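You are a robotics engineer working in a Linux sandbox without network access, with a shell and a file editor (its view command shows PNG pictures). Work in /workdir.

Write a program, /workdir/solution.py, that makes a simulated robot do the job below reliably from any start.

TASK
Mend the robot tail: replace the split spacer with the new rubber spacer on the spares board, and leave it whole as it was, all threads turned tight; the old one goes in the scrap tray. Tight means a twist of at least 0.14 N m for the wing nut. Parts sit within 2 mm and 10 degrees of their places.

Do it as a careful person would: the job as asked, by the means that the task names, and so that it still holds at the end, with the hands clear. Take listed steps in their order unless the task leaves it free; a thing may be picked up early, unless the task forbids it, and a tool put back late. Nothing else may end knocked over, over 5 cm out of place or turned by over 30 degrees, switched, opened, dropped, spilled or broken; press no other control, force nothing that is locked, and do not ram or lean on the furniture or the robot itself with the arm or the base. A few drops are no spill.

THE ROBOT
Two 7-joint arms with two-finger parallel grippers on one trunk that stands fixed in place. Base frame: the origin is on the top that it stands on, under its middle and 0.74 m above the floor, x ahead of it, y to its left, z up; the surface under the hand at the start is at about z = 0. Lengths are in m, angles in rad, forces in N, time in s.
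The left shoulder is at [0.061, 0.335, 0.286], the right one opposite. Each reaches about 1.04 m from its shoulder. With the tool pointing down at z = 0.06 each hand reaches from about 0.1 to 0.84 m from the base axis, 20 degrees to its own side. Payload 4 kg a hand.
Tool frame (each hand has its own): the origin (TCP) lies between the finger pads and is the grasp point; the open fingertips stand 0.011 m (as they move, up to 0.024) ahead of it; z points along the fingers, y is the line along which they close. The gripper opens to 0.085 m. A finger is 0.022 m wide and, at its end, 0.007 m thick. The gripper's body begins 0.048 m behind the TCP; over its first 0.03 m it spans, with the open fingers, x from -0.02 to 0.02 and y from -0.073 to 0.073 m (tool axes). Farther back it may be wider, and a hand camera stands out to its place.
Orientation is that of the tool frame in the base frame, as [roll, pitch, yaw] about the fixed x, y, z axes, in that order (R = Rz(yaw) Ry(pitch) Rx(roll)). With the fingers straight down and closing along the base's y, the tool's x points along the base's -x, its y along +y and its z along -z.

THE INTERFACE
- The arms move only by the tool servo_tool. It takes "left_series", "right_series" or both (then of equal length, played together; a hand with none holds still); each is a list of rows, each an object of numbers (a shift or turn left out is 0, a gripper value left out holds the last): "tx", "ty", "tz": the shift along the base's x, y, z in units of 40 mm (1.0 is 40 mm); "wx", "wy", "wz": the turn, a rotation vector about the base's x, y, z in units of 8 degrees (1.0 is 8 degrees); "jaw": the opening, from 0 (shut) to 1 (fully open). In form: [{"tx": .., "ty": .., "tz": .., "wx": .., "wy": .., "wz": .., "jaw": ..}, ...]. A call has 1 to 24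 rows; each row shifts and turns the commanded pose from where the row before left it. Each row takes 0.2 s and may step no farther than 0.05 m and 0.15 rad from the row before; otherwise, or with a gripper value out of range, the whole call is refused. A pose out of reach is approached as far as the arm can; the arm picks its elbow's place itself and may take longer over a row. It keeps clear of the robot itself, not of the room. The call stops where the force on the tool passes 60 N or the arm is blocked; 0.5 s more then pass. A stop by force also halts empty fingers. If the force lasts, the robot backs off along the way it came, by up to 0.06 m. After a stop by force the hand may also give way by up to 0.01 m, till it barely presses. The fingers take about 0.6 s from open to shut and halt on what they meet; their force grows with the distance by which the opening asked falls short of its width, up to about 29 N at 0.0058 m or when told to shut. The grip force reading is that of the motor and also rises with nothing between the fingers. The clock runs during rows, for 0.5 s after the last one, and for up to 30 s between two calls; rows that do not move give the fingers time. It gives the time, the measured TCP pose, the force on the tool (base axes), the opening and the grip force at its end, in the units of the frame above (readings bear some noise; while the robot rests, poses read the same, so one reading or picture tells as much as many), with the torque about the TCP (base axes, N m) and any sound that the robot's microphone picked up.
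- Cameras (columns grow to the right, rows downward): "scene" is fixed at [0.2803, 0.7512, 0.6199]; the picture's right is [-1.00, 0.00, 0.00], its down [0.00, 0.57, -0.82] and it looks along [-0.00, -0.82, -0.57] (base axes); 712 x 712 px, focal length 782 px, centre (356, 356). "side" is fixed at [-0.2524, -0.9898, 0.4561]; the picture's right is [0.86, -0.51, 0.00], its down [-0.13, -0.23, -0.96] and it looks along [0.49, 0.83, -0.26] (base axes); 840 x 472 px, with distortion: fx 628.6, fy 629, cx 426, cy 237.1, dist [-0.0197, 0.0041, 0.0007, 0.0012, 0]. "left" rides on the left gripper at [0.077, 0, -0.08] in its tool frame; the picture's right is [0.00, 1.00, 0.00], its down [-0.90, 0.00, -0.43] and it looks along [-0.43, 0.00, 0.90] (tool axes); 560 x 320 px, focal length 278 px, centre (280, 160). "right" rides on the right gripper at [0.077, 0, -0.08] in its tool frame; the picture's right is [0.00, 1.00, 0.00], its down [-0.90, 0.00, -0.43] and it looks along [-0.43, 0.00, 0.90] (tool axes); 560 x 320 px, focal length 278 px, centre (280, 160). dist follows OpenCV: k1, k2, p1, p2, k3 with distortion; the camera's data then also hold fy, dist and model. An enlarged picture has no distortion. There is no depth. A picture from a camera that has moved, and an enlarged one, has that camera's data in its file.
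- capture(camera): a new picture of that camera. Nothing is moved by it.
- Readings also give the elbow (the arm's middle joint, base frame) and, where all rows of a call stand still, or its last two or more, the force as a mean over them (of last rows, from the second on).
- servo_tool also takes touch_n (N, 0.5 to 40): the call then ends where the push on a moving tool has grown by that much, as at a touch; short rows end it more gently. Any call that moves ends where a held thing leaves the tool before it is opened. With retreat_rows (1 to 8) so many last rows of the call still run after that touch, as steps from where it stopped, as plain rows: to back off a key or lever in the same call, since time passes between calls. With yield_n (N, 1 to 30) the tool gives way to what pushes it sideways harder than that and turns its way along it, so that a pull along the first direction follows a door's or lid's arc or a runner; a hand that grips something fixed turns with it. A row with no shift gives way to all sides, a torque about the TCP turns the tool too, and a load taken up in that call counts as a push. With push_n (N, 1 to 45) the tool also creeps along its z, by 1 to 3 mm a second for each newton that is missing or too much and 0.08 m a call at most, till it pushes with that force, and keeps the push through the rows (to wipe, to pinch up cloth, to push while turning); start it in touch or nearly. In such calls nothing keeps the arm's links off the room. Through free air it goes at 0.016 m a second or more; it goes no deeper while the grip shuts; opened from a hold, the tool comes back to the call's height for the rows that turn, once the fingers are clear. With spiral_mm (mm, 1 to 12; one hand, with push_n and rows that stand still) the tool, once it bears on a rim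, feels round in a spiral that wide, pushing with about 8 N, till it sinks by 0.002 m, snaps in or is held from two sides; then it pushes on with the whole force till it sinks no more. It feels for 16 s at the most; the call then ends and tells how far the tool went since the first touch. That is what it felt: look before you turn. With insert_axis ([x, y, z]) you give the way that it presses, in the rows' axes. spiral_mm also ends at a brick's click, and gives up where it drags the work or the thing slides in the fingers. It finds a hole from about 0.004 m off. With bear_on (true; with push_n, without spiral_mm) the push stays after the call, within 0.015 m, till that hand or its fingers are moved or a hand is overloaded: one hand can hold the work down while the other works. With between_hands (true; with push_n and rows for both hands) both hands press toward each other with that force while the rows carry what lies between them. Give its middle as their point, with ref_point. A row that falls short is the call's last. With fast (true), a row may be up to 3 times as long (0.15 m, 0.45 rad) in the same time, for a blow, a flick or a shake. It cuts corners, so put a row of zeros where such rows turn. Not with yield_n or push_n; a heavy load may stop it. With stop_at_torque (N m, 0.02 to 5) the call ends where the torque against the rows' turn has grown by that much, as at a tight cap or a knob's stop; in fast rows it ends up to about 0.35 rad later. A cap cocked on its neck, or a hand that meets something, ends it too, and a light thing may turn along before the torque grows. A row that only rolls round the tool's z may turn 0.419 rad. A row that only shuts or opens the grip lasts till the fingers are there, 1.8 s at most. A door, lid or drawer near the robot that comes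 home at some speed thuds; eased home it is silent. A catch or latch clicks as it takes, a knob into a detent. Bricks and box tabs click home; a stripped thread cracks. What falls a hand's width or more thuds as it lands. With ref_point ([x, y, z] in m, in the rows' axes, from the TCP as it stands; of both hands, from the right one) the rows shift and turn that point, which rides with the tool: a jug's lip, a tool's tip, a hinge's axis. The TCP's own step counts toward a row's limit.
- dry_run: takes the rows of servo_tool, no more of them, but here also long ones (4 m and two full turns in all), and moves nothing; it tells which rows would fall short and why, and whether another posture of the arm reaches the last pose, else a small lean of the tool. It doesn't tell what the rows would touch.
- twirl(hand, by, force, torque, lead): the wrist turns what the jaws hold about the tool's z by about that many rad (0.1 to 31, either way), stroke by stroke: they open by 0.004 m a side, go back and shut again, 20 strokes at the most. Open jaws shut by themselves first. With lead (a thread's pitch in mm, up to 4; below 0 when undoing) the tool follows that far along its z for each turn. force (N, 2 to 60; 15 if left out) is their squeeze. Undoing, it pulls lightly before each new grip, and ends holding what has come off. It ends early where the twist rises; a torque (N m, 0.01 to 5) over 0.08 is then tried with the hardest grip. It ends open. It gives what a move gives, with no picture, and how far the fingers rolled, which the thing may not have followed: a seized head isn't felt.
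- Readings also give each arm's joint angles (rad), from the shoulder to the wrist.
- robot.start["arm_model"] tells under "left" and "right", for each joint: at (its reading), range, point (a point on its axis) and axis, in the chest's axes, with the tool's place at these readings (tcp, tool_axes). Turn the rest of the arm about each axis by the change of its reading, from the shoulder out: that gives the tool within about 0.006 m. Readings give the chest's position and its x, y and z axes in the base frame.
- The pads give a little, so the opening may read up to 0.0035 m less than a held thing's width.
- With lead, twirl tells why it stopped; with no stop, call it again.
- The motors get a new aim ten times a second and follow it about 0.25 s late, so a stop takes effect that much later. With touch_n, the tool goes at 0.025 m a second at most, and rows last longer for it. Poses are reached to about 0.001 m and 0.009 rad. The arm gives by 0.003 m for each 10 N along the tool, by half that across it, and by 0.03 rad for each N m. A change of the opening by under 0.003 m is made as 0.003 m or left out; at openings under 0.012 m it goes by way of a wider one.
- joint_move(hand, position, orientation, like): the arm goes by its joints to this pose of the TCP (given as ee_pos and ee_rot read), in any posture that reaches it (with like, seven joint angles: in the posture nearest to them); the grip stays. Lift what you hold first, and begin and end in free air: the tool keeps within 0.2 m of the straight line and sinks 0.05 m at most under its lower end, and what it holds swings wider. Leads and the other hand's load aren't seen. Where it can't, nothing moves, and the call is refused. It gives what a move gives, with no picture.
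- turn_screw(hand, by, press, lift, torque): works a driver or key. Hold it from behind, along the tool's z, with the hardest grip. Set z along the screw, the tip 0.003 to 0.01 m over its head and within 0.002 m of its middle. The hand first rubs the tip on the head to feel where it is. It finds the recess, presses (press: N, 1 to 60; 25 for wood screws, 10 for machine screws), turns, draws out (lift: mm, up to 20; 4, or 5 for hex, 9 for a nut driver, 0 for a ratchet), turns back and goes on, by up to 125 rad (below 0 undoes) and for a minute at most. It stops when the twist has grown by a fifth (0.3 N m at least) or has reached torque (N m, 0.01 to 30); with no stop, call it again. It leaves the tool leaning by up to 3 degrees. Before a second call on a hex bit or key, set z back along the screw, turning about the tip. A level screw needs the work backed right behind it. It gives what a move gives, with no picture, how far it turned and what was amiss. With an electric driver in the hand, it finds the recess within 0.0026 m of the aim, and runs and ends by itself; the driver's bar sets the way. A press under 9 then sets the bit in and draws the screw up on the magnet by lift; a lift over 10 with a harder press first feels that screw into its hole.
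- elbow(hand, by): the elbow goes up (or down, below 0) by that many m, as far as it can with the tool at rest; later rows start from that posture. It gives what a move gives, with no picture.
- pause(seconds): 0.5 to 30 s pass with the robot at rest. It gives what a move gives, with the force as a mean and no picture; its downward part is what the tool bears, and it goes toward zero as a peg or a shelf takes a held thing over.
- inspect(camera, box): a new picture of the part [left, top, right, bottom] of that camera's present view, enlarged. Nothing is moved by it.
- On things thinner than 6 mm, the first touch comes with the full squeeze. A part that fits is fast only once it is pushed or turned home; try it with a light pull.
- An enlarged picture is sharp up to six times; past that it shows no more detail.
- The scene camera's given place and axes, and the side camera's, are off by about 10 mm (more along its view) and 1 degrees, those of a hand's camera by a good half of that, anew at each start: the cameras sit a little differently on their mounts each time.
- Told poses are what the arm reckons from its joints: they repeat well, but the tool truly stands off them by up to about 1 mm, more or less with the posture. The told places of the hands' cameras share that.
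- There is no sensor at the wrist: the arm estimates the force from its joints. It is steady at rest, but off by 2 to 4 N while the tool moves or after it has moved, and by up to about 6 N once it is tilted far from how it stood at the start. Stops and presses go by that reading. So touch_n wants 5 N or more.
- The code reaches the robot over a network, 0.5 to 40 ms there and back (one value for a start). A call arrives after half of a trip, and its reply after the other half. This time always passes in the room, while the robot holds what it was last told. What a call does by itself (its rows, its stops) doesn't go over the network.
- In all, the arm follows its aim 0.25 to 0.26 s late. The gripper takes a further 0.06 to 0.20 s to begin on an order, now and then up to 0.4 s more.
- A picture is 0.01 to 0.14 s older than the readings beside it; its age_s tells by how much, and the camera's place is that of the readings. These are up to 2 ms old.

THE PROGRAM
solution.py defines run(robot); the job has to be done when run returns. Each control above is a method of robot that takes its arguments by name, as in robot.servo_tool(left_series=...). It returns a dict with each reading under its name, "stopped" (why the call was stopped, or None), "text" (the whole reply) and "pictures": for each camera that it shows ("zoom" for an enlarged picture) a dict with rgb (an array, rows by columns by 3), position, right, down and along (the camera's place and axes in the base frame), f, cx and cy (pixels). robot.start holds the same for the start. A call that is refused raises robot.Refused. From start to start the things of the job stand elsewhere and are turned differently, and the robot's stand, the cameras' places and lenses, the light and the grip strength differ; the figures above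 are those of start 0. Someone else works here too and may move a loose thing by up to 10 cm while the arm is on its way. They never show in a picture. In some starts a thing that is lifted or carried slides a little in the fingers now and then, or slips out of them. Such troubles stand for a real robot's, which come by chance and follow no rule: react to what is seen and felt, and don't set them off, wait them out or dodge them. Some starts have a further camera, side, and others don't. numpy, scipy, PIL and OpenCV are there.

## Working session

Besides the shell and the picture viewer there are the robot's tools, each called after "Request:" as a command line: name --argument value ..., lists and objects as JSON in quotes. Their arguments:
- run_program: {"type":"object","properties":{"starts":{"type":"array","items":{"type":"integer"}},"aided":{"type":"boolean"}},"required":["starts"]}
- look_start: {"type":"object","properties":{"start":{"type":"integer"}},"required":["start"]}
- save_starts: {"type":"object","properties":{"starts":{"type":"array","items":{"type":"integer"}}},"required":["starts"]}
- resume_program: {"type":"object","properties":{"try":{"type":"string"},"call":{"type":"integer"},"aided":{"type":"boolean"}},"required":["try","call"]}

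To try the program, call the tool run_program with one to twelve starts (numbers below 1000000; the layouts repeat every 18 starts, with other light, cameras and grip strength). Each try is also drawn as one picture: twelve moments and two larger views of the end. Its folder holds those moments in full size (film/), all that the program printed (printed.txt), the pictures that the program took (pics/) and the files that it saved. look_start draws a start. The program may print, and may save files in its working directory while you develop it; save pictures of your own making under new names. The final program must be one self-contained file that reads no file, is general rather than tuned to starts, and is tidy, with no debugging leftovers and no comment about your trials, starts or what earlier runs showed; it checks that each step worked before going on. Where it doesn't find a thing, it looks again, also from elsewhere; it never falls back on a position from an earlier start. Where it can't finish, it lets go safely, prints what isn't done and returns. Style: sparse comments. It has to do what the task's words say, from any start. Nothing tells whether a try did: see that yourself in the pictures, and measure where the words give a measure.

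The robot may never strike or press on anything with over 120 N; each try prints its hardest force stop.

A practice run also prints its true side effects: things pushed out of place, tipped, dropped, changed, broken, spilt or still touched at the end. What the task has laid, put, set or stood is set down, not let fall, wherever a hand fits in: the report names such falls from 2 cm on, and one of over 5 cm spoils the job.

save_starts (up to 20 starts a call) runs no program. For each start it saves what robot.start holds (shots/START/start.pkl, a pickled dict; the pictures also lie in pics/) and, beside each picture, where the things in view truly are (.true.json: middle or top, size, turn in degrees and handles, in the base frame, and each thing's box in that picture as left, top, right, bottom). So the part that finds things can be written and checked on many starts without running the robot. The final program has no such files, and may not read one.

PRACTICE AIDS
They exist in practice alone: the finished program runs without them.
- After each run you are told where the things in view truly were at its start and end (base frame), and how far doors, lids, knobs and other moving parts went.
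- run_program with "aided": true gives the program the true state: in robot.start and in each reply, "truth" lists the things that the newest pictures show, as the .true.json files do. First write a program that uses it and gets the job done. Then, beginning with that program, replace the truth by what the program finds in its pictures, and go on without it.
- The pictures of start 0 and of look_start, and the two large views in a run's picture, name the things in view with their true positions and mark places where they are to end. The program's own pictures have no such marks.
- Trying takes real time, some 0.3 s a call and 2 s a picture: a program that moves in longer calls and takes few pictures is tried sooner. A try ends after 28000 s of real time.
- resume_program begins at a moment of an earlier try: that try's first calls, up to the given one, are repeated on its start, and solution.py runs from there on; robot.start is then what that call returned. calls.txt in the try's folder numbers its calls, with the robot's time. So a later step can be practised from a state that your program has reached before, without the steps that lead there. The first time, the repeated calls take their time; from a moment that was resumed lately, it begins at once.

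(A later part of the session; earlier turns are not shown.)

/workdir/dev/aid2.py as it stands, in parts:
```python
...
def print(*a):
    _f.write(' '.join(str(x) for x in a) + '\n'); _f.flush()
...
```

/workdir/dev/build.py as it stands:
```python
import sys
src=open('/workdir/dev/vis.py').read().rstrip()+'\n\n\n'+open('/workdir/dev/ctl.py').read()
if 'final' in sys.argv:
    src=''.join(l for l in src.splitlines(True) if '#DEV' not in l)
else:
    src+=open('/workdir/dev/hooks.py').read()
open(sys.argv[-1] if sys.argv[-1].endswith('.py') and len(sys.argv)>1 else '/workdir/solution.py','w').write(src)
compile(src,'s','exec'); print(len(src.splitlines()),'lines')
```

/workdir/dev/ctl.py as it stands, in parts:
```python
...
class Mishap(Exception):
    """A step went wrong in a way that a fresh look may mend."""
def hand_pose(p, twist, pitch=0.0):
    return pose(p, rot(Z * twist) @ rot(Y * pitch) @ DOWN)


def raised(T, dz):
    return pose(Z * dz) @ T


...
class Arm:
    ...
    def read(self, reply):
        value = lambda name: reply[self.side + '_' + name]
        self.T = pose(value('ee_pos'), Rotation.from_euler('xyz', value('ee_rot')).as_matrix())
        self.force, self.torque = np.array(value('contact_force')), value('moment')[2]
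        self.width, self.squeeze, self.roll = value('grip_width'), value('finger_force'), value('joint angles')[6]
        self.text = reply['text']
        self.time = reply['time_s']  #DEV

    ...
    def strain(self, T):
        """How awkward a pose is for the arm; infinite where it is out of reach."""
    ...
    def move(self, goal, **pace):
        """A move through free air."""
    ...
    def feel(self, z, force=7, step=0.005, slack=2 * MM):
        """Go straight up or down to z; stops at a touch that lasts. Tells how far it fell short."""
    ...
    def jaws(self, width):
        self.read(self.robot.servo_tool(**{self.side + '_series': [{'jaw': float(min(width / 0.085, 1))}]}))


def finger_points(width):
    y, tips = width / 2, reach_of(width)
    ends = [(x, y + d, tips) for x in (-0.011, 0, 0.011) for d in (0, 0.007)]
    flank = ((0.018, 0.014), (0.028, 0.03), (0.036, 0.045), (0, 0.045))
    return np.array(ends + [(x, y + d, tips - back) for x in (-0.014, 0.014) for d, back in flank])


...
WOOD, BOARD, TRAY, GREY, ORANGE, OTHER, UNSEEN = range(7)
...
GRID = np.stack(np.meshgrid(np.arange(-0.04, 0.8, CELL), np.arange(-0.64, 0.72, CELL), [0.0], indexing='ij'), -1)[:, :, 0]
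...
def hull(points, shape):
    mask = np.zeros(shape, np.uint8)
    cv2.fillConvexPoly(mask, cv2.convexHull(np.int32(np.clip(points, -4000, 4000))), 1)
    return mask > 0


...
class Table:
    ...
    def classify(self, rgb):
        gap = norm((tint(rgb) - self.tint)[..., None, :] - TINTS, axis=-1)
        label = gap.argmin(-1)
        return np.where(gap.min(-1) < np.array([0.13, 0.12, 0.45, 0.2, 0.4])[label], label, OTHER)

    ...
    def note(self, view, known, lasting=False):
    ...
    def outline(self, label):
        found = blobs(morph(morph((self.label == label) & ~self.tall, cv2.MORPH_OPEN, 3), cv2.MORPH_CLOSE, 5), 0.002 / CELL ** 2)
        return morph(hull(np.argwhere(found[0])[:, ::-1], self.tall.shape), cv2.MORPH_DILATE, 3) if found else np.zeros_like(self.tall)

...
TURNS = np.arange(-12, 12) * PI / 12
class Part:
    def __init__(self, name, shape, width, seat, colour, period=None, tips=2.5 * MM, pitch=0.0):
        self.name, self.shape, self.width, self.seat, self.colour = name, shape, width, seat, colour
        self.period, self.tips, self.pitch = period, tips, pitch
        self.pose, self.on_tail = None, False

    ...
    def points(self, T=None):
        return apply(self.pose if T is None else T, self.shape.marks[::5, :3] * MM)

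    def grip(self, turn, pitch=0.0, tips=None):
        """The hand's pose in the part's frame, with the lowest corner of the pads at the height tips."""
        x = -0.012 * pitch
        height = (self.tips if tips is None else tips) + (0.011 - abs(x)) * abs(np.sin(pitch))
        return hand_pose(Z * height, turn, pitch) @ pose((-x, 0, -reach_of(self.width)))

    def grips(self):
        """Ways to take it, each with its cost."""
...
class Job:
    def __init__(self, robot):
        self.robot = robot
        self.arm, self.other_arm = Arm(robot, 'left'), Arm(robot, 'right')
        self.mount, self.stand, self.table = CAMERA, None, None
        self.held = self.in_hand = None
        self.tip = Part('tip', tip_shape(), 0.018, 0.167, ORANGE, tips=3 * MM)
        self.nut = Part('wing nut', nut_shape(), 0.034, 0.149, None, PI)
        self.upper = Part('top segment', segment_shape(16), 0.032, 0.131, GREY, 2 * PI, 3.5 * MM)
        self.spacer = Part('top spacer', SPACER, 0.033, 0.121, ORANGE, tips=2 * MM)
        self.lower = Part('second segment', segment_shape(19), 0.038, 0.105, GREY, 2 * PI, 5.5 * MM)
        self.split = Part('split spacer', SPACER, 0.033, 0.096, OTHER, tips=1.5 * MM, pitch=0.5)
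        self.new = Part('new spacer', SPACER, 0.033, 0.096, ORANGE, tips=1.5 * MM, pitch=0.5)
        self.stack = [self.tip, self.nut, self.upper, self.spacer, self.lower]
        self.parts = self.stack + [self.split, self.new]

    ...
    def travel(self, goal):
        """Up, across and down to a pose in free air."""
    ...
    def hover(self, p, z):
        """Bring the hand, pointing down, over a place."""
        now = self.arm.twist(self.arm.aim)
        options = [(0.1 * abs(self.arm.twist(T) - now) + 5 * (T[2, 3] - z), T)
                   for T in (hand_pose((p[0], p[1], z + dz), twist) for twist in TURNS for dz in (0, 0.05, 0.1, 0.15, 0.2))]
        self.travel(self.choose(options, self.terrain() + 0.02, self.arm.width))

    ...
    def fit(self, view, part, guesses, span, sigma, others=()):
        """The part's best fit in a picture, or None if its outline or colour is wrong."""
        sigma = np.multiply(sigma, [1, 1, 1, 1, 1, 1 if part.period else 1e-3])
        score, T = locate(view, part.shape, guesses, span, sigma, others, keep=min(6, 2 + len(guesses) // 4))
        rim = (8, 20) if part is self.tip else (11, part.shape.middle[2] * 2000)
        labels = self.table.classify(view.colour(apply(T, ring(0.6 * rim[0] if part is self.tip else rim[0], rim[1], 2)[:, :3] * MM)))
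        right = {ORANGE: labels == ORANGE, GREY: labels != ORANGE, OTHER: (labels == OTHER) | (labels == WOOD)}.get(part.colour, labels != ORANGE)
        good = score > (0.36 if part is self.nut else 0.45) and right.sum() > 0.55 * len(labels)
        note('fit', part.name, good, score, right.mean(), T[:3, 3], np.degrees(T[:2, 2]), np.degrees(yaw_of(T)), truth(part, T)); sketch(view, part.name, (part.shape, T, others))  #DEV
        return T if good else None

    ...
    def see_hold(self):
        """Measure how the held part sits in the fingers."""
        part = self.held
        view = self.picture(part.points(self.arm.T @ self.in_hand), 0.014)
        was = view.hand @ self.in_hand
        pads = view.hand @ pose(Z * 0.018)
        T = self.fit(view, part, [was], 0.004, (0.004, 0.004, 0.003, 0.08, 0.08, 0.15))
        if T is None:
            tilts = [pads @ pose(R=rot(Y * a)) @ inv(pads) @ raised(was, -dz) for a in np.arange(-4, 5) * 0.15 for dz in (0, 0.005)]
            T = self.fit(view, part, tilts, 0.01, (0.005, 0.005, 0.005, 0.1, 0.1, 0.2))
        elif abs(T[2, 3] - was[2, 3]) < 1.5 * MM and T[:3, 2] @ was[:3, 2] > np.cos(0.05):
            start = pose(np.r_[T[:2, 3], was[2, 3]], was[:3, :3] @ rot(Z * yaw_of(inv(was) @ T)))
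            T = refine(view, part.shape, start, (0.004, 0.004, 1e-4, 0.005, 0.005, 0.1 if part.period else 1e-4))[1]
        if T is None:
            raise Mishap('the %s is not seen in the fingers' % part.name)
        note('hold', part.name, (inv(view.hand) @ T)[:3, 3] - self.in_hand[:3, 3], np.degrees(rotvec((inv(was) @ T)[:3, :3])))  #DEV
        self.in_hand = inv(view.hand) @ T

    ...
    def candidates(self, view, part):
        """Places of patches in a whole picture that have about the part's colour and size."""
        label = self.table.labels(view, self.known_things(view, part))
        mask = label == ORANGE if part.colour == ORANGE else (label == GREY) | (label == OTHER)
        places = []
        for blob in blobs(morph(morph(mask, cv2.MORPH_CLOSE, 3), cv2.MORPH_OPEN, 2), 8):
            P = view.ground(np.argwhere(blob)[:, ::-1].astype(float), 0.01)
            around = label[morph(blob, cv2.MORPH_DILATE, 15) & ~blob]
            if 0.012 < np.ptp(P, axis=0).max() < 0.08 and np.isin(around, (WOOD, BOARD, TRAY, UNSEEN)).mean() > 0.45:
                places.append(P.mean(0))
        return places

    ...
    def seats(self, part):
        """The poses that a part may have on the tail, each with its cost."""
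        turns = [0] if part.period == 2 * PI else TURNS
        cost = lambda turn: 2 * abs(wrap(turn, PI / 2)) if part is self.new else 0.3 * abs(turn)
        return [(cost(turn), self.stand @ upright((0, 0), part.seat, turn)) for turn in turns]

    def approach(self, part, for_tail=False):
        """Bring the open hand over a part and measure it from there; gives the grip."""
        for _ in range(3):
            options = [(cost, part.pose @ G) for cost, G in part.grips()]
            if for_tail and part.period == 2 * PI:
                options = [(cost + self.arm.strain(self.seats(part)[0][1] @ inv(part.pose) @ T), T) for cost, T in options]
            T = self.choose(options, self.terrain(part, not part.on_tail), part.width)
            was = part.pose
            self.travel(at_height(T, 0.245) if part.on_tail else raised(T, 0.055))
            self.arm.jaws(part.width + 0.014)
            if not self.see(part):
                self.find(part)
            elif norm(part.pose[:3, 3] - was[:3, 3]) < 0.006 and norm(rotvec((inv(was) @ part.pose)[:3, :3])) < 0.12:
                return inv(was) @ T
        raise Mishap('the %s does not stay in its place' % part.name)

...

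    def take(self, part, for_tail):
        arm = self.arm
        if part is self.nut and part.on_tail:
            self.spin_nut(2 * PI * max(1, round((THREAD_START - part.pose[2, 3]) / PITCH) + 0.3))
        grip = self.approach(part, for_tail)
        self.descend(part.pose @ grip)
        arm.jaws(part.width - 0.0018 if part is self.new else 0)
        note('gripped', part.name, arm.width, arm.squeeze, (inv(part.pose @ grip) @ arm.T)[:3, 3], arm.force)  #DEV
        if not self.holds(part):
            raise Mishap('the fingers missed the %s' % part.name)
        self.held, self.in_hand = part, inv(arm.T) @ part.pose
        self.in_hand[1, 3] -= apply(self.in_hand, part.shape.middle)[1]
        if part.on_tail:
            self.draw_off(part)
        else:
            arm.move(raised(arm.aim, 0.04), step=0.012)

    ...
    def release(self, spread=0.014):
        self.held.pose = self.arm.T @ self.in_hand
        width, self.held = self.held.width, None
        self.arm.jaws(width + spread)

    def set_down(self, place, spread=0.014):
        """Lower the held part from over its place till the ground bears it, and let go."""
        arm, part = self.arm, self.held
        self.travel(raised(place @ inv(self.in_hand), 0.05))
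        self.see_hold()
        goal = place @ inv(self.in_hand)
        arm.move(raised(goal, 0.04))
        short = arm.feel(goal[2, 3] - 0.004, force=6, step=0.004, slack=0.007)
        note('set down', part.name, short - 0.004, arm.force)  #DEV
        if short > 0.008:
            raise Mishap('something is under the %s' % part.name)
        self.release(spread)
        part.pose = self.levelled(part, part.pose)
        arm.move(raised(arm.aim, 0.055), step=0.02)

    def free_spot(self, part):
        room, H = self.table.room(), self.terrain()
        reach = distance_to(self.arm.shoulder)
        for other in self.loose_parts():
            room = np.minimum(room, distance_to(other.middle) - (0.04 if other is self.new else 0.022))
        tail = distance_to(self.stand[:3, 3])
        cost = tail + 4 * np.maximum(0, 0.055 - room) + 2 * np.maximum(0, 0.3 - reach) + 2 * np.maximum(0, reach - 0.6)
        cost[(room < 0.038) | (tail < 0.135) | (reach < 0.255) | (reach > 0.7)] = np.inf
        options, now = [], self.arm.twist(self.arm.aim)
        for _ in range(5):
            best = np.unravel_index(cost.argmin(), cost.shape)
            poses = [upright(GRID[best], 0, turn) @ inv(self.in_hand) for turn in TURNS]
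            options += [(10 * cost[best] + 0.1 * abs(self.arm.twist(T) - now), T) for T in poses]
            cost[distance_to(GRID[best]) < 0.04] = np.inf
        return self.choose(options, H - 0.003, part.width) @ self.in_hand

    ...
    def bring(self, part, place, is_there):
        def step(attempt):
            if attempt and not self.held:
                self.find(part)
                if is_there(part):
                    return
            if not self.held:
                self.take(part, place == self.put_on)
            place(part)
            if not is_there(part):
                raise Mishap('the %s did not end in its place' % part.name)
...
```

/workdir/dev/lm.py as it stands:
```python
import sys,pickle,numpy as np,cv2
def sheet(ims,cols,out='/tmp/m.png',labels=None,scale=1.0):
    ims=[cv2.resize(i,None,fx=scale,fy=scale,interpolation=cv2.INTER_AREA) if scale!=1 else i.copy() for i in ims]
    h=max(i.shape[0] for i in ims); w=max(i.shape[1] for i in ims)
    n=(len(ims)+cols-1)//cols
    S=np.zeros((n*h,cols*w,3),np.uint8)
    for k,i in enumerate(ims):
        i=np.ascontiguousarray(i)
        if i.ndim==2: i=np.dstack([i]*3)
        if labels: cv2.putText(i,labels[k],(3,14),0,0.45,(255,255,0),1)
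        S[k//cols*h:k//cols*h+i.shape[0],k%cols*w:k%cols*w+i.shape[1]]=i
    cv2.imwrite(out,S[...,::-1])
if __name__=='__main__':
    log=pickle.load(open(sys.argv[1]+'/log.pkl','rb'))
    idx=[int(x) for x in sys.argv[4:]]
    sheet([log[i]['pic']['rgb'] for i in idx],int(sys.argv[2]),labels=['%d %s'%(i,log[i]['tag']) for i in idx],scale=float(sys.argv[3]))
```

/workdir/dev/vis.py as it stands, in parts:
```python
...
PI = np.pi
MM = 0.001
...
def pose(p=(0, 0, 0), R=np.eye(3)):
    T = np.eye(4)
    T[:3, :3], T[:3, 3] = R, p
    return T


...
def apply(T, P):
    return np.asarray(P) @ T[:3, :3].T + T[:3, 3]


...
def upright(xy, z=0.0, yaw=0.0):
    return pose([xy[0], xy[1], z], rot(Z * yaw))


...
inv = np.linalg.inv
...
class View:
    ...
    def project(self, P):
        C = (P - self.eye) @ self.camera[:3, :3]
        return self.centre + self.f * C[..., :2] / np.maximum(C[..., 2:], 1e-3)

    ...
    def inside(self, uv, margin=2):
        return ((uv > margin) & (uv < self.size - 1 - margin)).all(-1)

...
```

```bash
cd /workdir; cat > solution.py <<'EOF'
import numpy as np
def run(robot):
    def show(tag,r):
        o=robot.inspect(camera='left',box=[140,150,420,310])
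        t=[t for t in o['truth'] if t['name']=='tail tip']
        print(tag, r['time_s'], r['left_ee_pos'][2], r['left_grip_width'], r['left_finger_force'], r.get('stopped'), [(round(t['centre'][2]-r['left_ee_pos'][2],4),t['tilt'],t['yaw']) for t in t])
    for k in range(5):
        w=np.r_[0.5,1,1,1,1,0.5,0.15]; w=w/w.sum()*0.123/0.04
        show('down',robot.servo_tool(left_series=[{'tz':-float(x)} for x in w]))
        show('up',robot.servo_tool(left_series=[{'tz':float(x)} for x in w]))
EOF
```

```text
(no output)
```

Request:
resume_program --try "012_start11" --call 43 --aided true

```text
start 11: the program ran to its end; ended at 86 s after 20 calls; force stops 0; side effects: tail tip is still touched; picture: runs/017_start11/film.png
truly, at the start (base frame, m): tail stand middle [0.292, 0.117, 0.088], turned -93.0 degrees; tail segment middle [0.291, 0.111, 0.036], turned -93.0 degrees; rubber spacer middle [0.292, 0.117, 0.049], turned -93.0 degrees; tail segment middle [0.291, 0.111, 0.062], turned -93.0 degrees; rubber spacer middle [0.292, 0.117, 0.075], turned -93.0 degrees; tail segment middle [0.291, 0.111, 0.088], turned -93.0 degrees; rubber spacer middle [0.349, 0.316, 0.011], turned 60.0 degrees; tail segment middle [0.291, 0.111, 0.113], turned -93.0 degrees; rubber spacer middle [0.292, 0.117, 0.126], turned -93.0 degrees; tail segment middle [0.291, 0.111, 0.139], turned -93.0 degrees; wing nut middle [0.292, 0.117, 0.157], turned -93.0 degrees; tail tip middle [0.292, 0.117, 0.184], turned -93.0 degrees; split spacer middle [0.292, 0.117, 0.101], turned -93.0 degrees; scrap tray top [0.319, -0.117, 0.004], turned -125.0 degrees; tail leaflet middle [0.515, 0.029, 0.133], turned -86.0 degrees; scrap tray middle [0.319, -0.117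, 0.015], turned -125.0 degrees
truly, at the end (base frame, m): tail stand middle [0.292, 0.117, 0.088], turned -93.0 degrees; tail segment middle [0.291, 0.111, 0.036], turned -93.0 degrees; rubber spacer middle [0.292, 0.117, 0.049], turned -93.0 degrees; tail segment middle [0.291, 0.111, 0.062], turned -93.0 degrees; rubber spacer middle [0.292, 0.117, 0.075], turned -93.0 degrees; tail segment middle [0.291, 0.111, 0.088], turned -93.0 degrees; rubber spacer middle [0.349, 0.316, 0.011], turned 60.0 degrees; tail segment middle [0.291, 0.111, 0.113], turned -93.0 degrees; rubber spacer middle [0.292, 0.117, 0.126], turned -93.0 degrees; tail segment middle [0.291, 0.111, 0.139], turned -93.0 degrees; wing nut middle [0.292, 0.117, 0.157], turned -93.0 degrees; tail tip middle [0.176, 0.048, 0.19], turned -85.0 degrees; split spacer middle [0.292, 0.117, 0.101], turned -93.0 degrees; scrap tray top [0.319, -0.117, 0.004], turned -125.0 degrees; scrap tray middle [0.319, -0.117, 0.015], turned -125.0 degrees; spares board middle [0.291, 0.273, 0.004], turned -104.0 degrees
down 68.9 0.0773 0.0175 32.2 None [(-0.0103, 0, -90.0)]
up 70.8 0.2005 0.0175 31.8 None [(-0.0105, 0, -90.0)]
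down 72.7 0.0772 0.0175 31.8 None [(-0.0102, 0, -90.0)]
up 74.7 0.2005 0.0175 32.0 None [(-0.0095, 0, -90.0)]
down 76.6 0.0772 0.0175 30.8 None [(-0.0102, 0, -90.0)]
up 78.5 0.2002 0.0175 31.8 None [(-0.0102, 0, -85.0)]
down 80.5 0.0774 0.0175 31.7 None [(-0.0104, 0, -85.0)]
up 82.4 0.2006 0.0175 31.8 None [(-0.0106, 0, -85.0)]
down 84.3 0.0771 0.0175 31.4 None [(-0.0101, 0, -85.0)]
up 86.2 0.2002 0.0175 31.8 None [(-0.0102, 0, -85.0)]
```

```bash
cd /workdir; python3 - <<'EOF'
s=open('dev/ctl.py').read()
def rep(a,b,n=1):
    global s
    assert s.count(a)>=1,a
    assert n==0 or s.count(a)==n,(a,s.count(a))
    s=s.replace(a,b)
# colour check
i=s.index("        rim = (8, 20) if part is self.tip"); j=s.index("        note('fit', part.name")
s=s[:i]+"""        inside = hull(view.project(part.points(T)), view.rgb.shape[:2])
        orange = (self.table.classify(view.rgb[inside][::7]) == ORANGE).mean() if inside.any() else 0.0
        good = score > (0.36 if part is self.nut else 0.45) and (orange > 0.25) == part.orange
"""+s[j:]
rep("good, score, right.mean(),","good, score, orange,")
rep("def __init__(self, name, shape, width, seat, colour, period=None, tips=2.5 * MM, pitch=0.0):\n        self.name, self.shape, self.width, self.seat, self.colour = name, shape, width, seat, colour",
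    "def __init__(self, name, shape, width, seat, orange=False, period=None, tips=2.5 * MM, pitch=0.0):\n        self.name, self.shape, self.width, self.seat, self.orange = name, shape, width, seat, orange")
rep("0.167, ORANGE, tips","0.167, orange=True, tips")
rep("0.149, None, PI)","0.149, period=PI)")
rep("0.131, GREY, 2 * PI, 3.5 * MM)","0.131, period=2 * PI, tips=3.5 * MM)")
rep("0.121, ORANGE, tips","0.121, orange=True, tips")
rep("0.105, GREY, 2 * PI, 5.5 * MM)","0.105, period=2 * PI, tips=5.5 * MM)")
rep("0.096, OTHER, tips","0.096, tips")
rep("0.096, ORANGE, tips","0.096, orange=True, tips")
rep("label == ORANGE if part.colour == ORANGE else","label == ORANGE if part.orange else")
# hover with lean
rep("""        \"\"\"Bring the hand, pointing down, over a place.\"\"\"
        now = self.arm.twist(self.arm.aim)
        options = [(0.1 * abs(self.arm.twist(T) - now) + 5 * (T[2, 3] - z), T)
                   for T in (hand_pose((p[0], p[1], z + dz), twist) for twist in TURNS for dz in (0, 0.05, 0.1, 0.15, 0.2))]
""","""        \"\"\"Point the hand at a place on the table from about this far, from straight above if it can.\"\"\"
        now, options = self.arm.twist(self.arm.aim), []
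        for twist, pitch, more in product(TURNS, (0, 0.3, 0.6), (0, 0.05, 0.1, 0.15, 0.2)):
            T = hand_pose((p[0], p[1], 0), twist, pitch) @ pose(-Z * (z + more))
            options.append((0.1 * abs(self.arm.twist(T) - now) + 5 * more + 2 * pitch, T))
""")
# goals
rep("""    def approach(self, part, for_tail=False):
        \"\"\"Bring the open hand over a part and measure it from there; gives the grip.\"\"\"
        for _ in range(3):
            options = [(cost, part.pose @ G) for cost, G in part.grips()]
            if for_tail and part.period == 2 * PI:
                options = [(cost + self.arm.strain(self.seats(part)[0][1] @ inv(part.pose) @ T), T) for cost, T in options]
""","""    def goals(self, part, place):
        \"\"\"Some of the poses in which a part may end, to judge its grips by.\"\"\"
        if place == self.put_on:
            return [T for _, T in self.seats(part)[::3]]
        tray = GRID[self.table.outline(TRAY)]
        return [upright(tray.mean(0), 0, turn) for turn in TURNS[::3]] if place == self.scrap and len(tray) else []

    def approach(self, part, goals=()):
        \"\"\"Bring the open hand over a part and measure it from there; gives the grip.\"\"\"
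        for _ in range(3):
            later = lambda G: min([self.arm.strain(goal @ G) for goal in goals] + [5]) if goals else 0
            options = [(cost + later(G), part.pose @ G) for cost, G in part.grips()]
""")
rep("def take(self, part, for_tail):","def take(self, part, goals):")
rep("self.approach(part, for_tail)","self.approach(part, goals)")
rep("self.take(part, place == self.put_on)","self.take(part, self.goals(part, place))")
rep("part.width - 0.0018 if part is self.new else 0","part.width - 0.0045 if part is self.new else 0")
rep("cost[(room < 0.038) | (tail < 0.135) | (reach < 0.255) | (reach > 0.7)] = np.inf","cost[(room < 0.038) | (tail < 0.135) | (reach < 0.255) | (reach > 0.7) | (GRID[..., 0] < 0.135)] = np.inf")
# unload
rep("""        if T is None:
            raise Mishap('the %s is not seen in the fingers' % part.name)
""","""        if T is None:
            self.unload()
            raise Mishap('the %s was not seen in the fingers' % part.name)
""")
rep("""    def free_spot(self, part):""","""    def unload(self):
        \"\"\"Let go just over the bare table, however the part may sit in the fingers.\"\"\"
        arm, part = self.arm, self.held
        self.in_hand = inv(part.grip(0))
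        goal = self.free_spot(part) @ inv(self.in_hand)
        self.travel(raised(goal, 0.05))
        arm.feel(goal[2, 3], force=6, step=0.004, slack=0.007)
        for spread in (0.001, 0.004):
            arm.jaws(part.width + spread)
        self.release()
        arm.move(raised(arm.aim, 0.055), step=0.02)

    def free_spot(self, part):""")
rep("""        goal = place @ inv(self.in_hand)
        arm.move(raised(goal, 0.04))
""","""        goal = place @ inv(self.in_hand)
        goal = raised(goal, max(0, place[2, 3] - apply(goal, finger_points(arm.width))[:, 2].min()))
        arm.move(raised(goal, 0.04))
""")
open('dev/ctl.py','w').write(s)
v=open('dev/vis.py').read()
if 'itertools' not in v: open('dev/vis.py','w').write("from itertools import product\n\n"+v)
EOF
python3 dev/build.py
cat > solution.py <<'EOF'
import numpy as np
def run(robot):
    def show(tag,r):
        o=robot.inspect(camera='left',box=[140,150,420,310])
        t=[t for t in o['truth'] if t['name']=='tail tip']
        print(tag, r['time_s'], r['left_ee_pos'][2], r['left_grip_width'], r['left_finger_force'], r.get('stopped'), [(t['centre'],t['tilt'],t['yaw']) for t in t],[l for l in r['text'].split('\n') if 'heard' in l])
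    show('start',robot.start)
    show('down',robot.servo_tool(left_series=[{'tz':-0.1}]*12+[{'tz':-0.04}],touch_n=6))
    for w in (0.019,0.022,0.032):
        show('open',robot.servo_tool(left_series=[{'jaw':w/0.085}]))
    show('up',robot.servo_tool(left_series=[{'tz':0.5}]*3))
EOF
```

```text
1370 lines
```

Request:
resume_program --try "012_start11" --call 44 --aided true

```text
start 11: the program ran to its end; ended at 77 s after 11 calls; force stops 0; side effects: none; picture: runs/018_start11/film.png
truly, at the start (base frame, m): tail stand middle [0.292, 0.117, 0.088], turned -93.0 degrees; tail segment middle [0.291, 0.111, 0.036], turned -93.0 degrees; rubber spacer middle [0.292, 0.117, 0.049], turned -93.0 degrees; tail segment middle [0.291, 0.111, 0.062], turned -93.0 degrees; rubber spacer middle [0.292, 0.117, 0.075], turned -93.0 degrees; tail segment middle [0.291, 0.111, 0.088], turned -93.0 degrees; rubber spacer middle [0.349, 0.316, 0.011], turned 60.0 degrees; tail segment middle [0.291, 0.111, 0.113], turned -93.0 degrees; rubber spacer middle [0.292, 0.117, 0.126], turned -93.0 degrees; tail segment middle [0.291, 0.111, 0.139], turned -93.0 degrees; wing nut middle [0.292, 0.117, 0.157], turned -93.0 degrees; tail tip middle [0.292, 0.117, 0.184], turned -93.0 degrees; split spacer middle [0.292, 0.117, 0.101], turned -93.0 degrees; scrap tray top [0.319, -0.117, 0.004], turned -125.0 degrees; tail leaflet middle [0.515, 0.029, 0.133], turned -86.0 degrees; scrap tray middle [0.319, -0.117, 0.015], turned -125.0 degrees
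truly, at the end (base frame, m): tail stand middle [0.292, 0.117, 0.088], turned -93.0 degrees; tail segment middle [0.291, 0.111, 0.036], turned -93.0 degrees; rubber spacer middle [0.292, 0.117, 0.049], turned -93.0 degrees; tail segment middle [0.291, 0.111, 0.062], turned -93.0 degrees; rubber spacer middle [0.292, 0.117, 0.075], turned -93.0 degrees; tail segment middle [0.291, 0.111, 0.088], turned -93.0 degrees; rubber spacer middle [0.349, 0.316, 0.011], turned 60.0 degrees; tail segment middle [0.291, 0.111, 0.113], turned -93.0 degrees; rubber spacer middle [0.292, 0.117, 0.126], turned -93.0 degrees; tail segment middle [0.291, 0.111, 0.139], turned -93.0 degrees; wing nut middle [0.292, 0.117, 0.157], turned -93.0 degrees; tail tip middle [0.175, 0.048, 0.017], turned -89.0 degrees; split spacer middle [0.292, 0.117, 0.101], turned -93.0 degrees; scrap tray top [0.319, -0.117, 0.004], turned -125.0 degrees; scrap tray middle [0.319, -0.117, 0.015], turned -125.0 degrees; spares board middle [0.291, 0.273, 0.004], turned -104.0 degrees
start 68.9 0.0766 0.0175 31.4 None [([0.176, 0.048, 0.066], 0, -90.0)] []
down 72.0 0.0274 0.0175 31.6 None [([0.176, 0.048, 0.017], 0, -90.0)] []
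open 73.3 0.0274 0.0187 0.1 None [([0.175, 0.048, 0.017], 0, -89.0)] []
open 74.6 0.0273 0.022 0.0 None [([0.175, 0.048, 0.017], 0, -89.0)] []
open 75.5 0.0273 0.032 0.0 None [([0.175, 0.048, 0.017], 0, -89.0)] []
up 76.8 0.0882 0.032 0.0 None [([0.175, 0.048, 0.017], 0, -89.0)] []
```

```bash
cd /workdir; python3 dev/build.py; python3 dev/t7.py | head -7
```

```text
1370 lines
11 [0.29  0.122] [0.292, 0.117, 0.088]
   tip [0.212 0.012] 0.135 0.0
   wing nut [ 0.276 -0.016] 0.139 0.0
   top segment [0.356 0.004] 0.135 0.0
   top spacer [0.164 0.068] 0.138 0.14
   second segment [ 0.216 -0.064] 0.201 0.0
2 [ 0.181 -0.025] [0.174, -0.026, 0.088]
```

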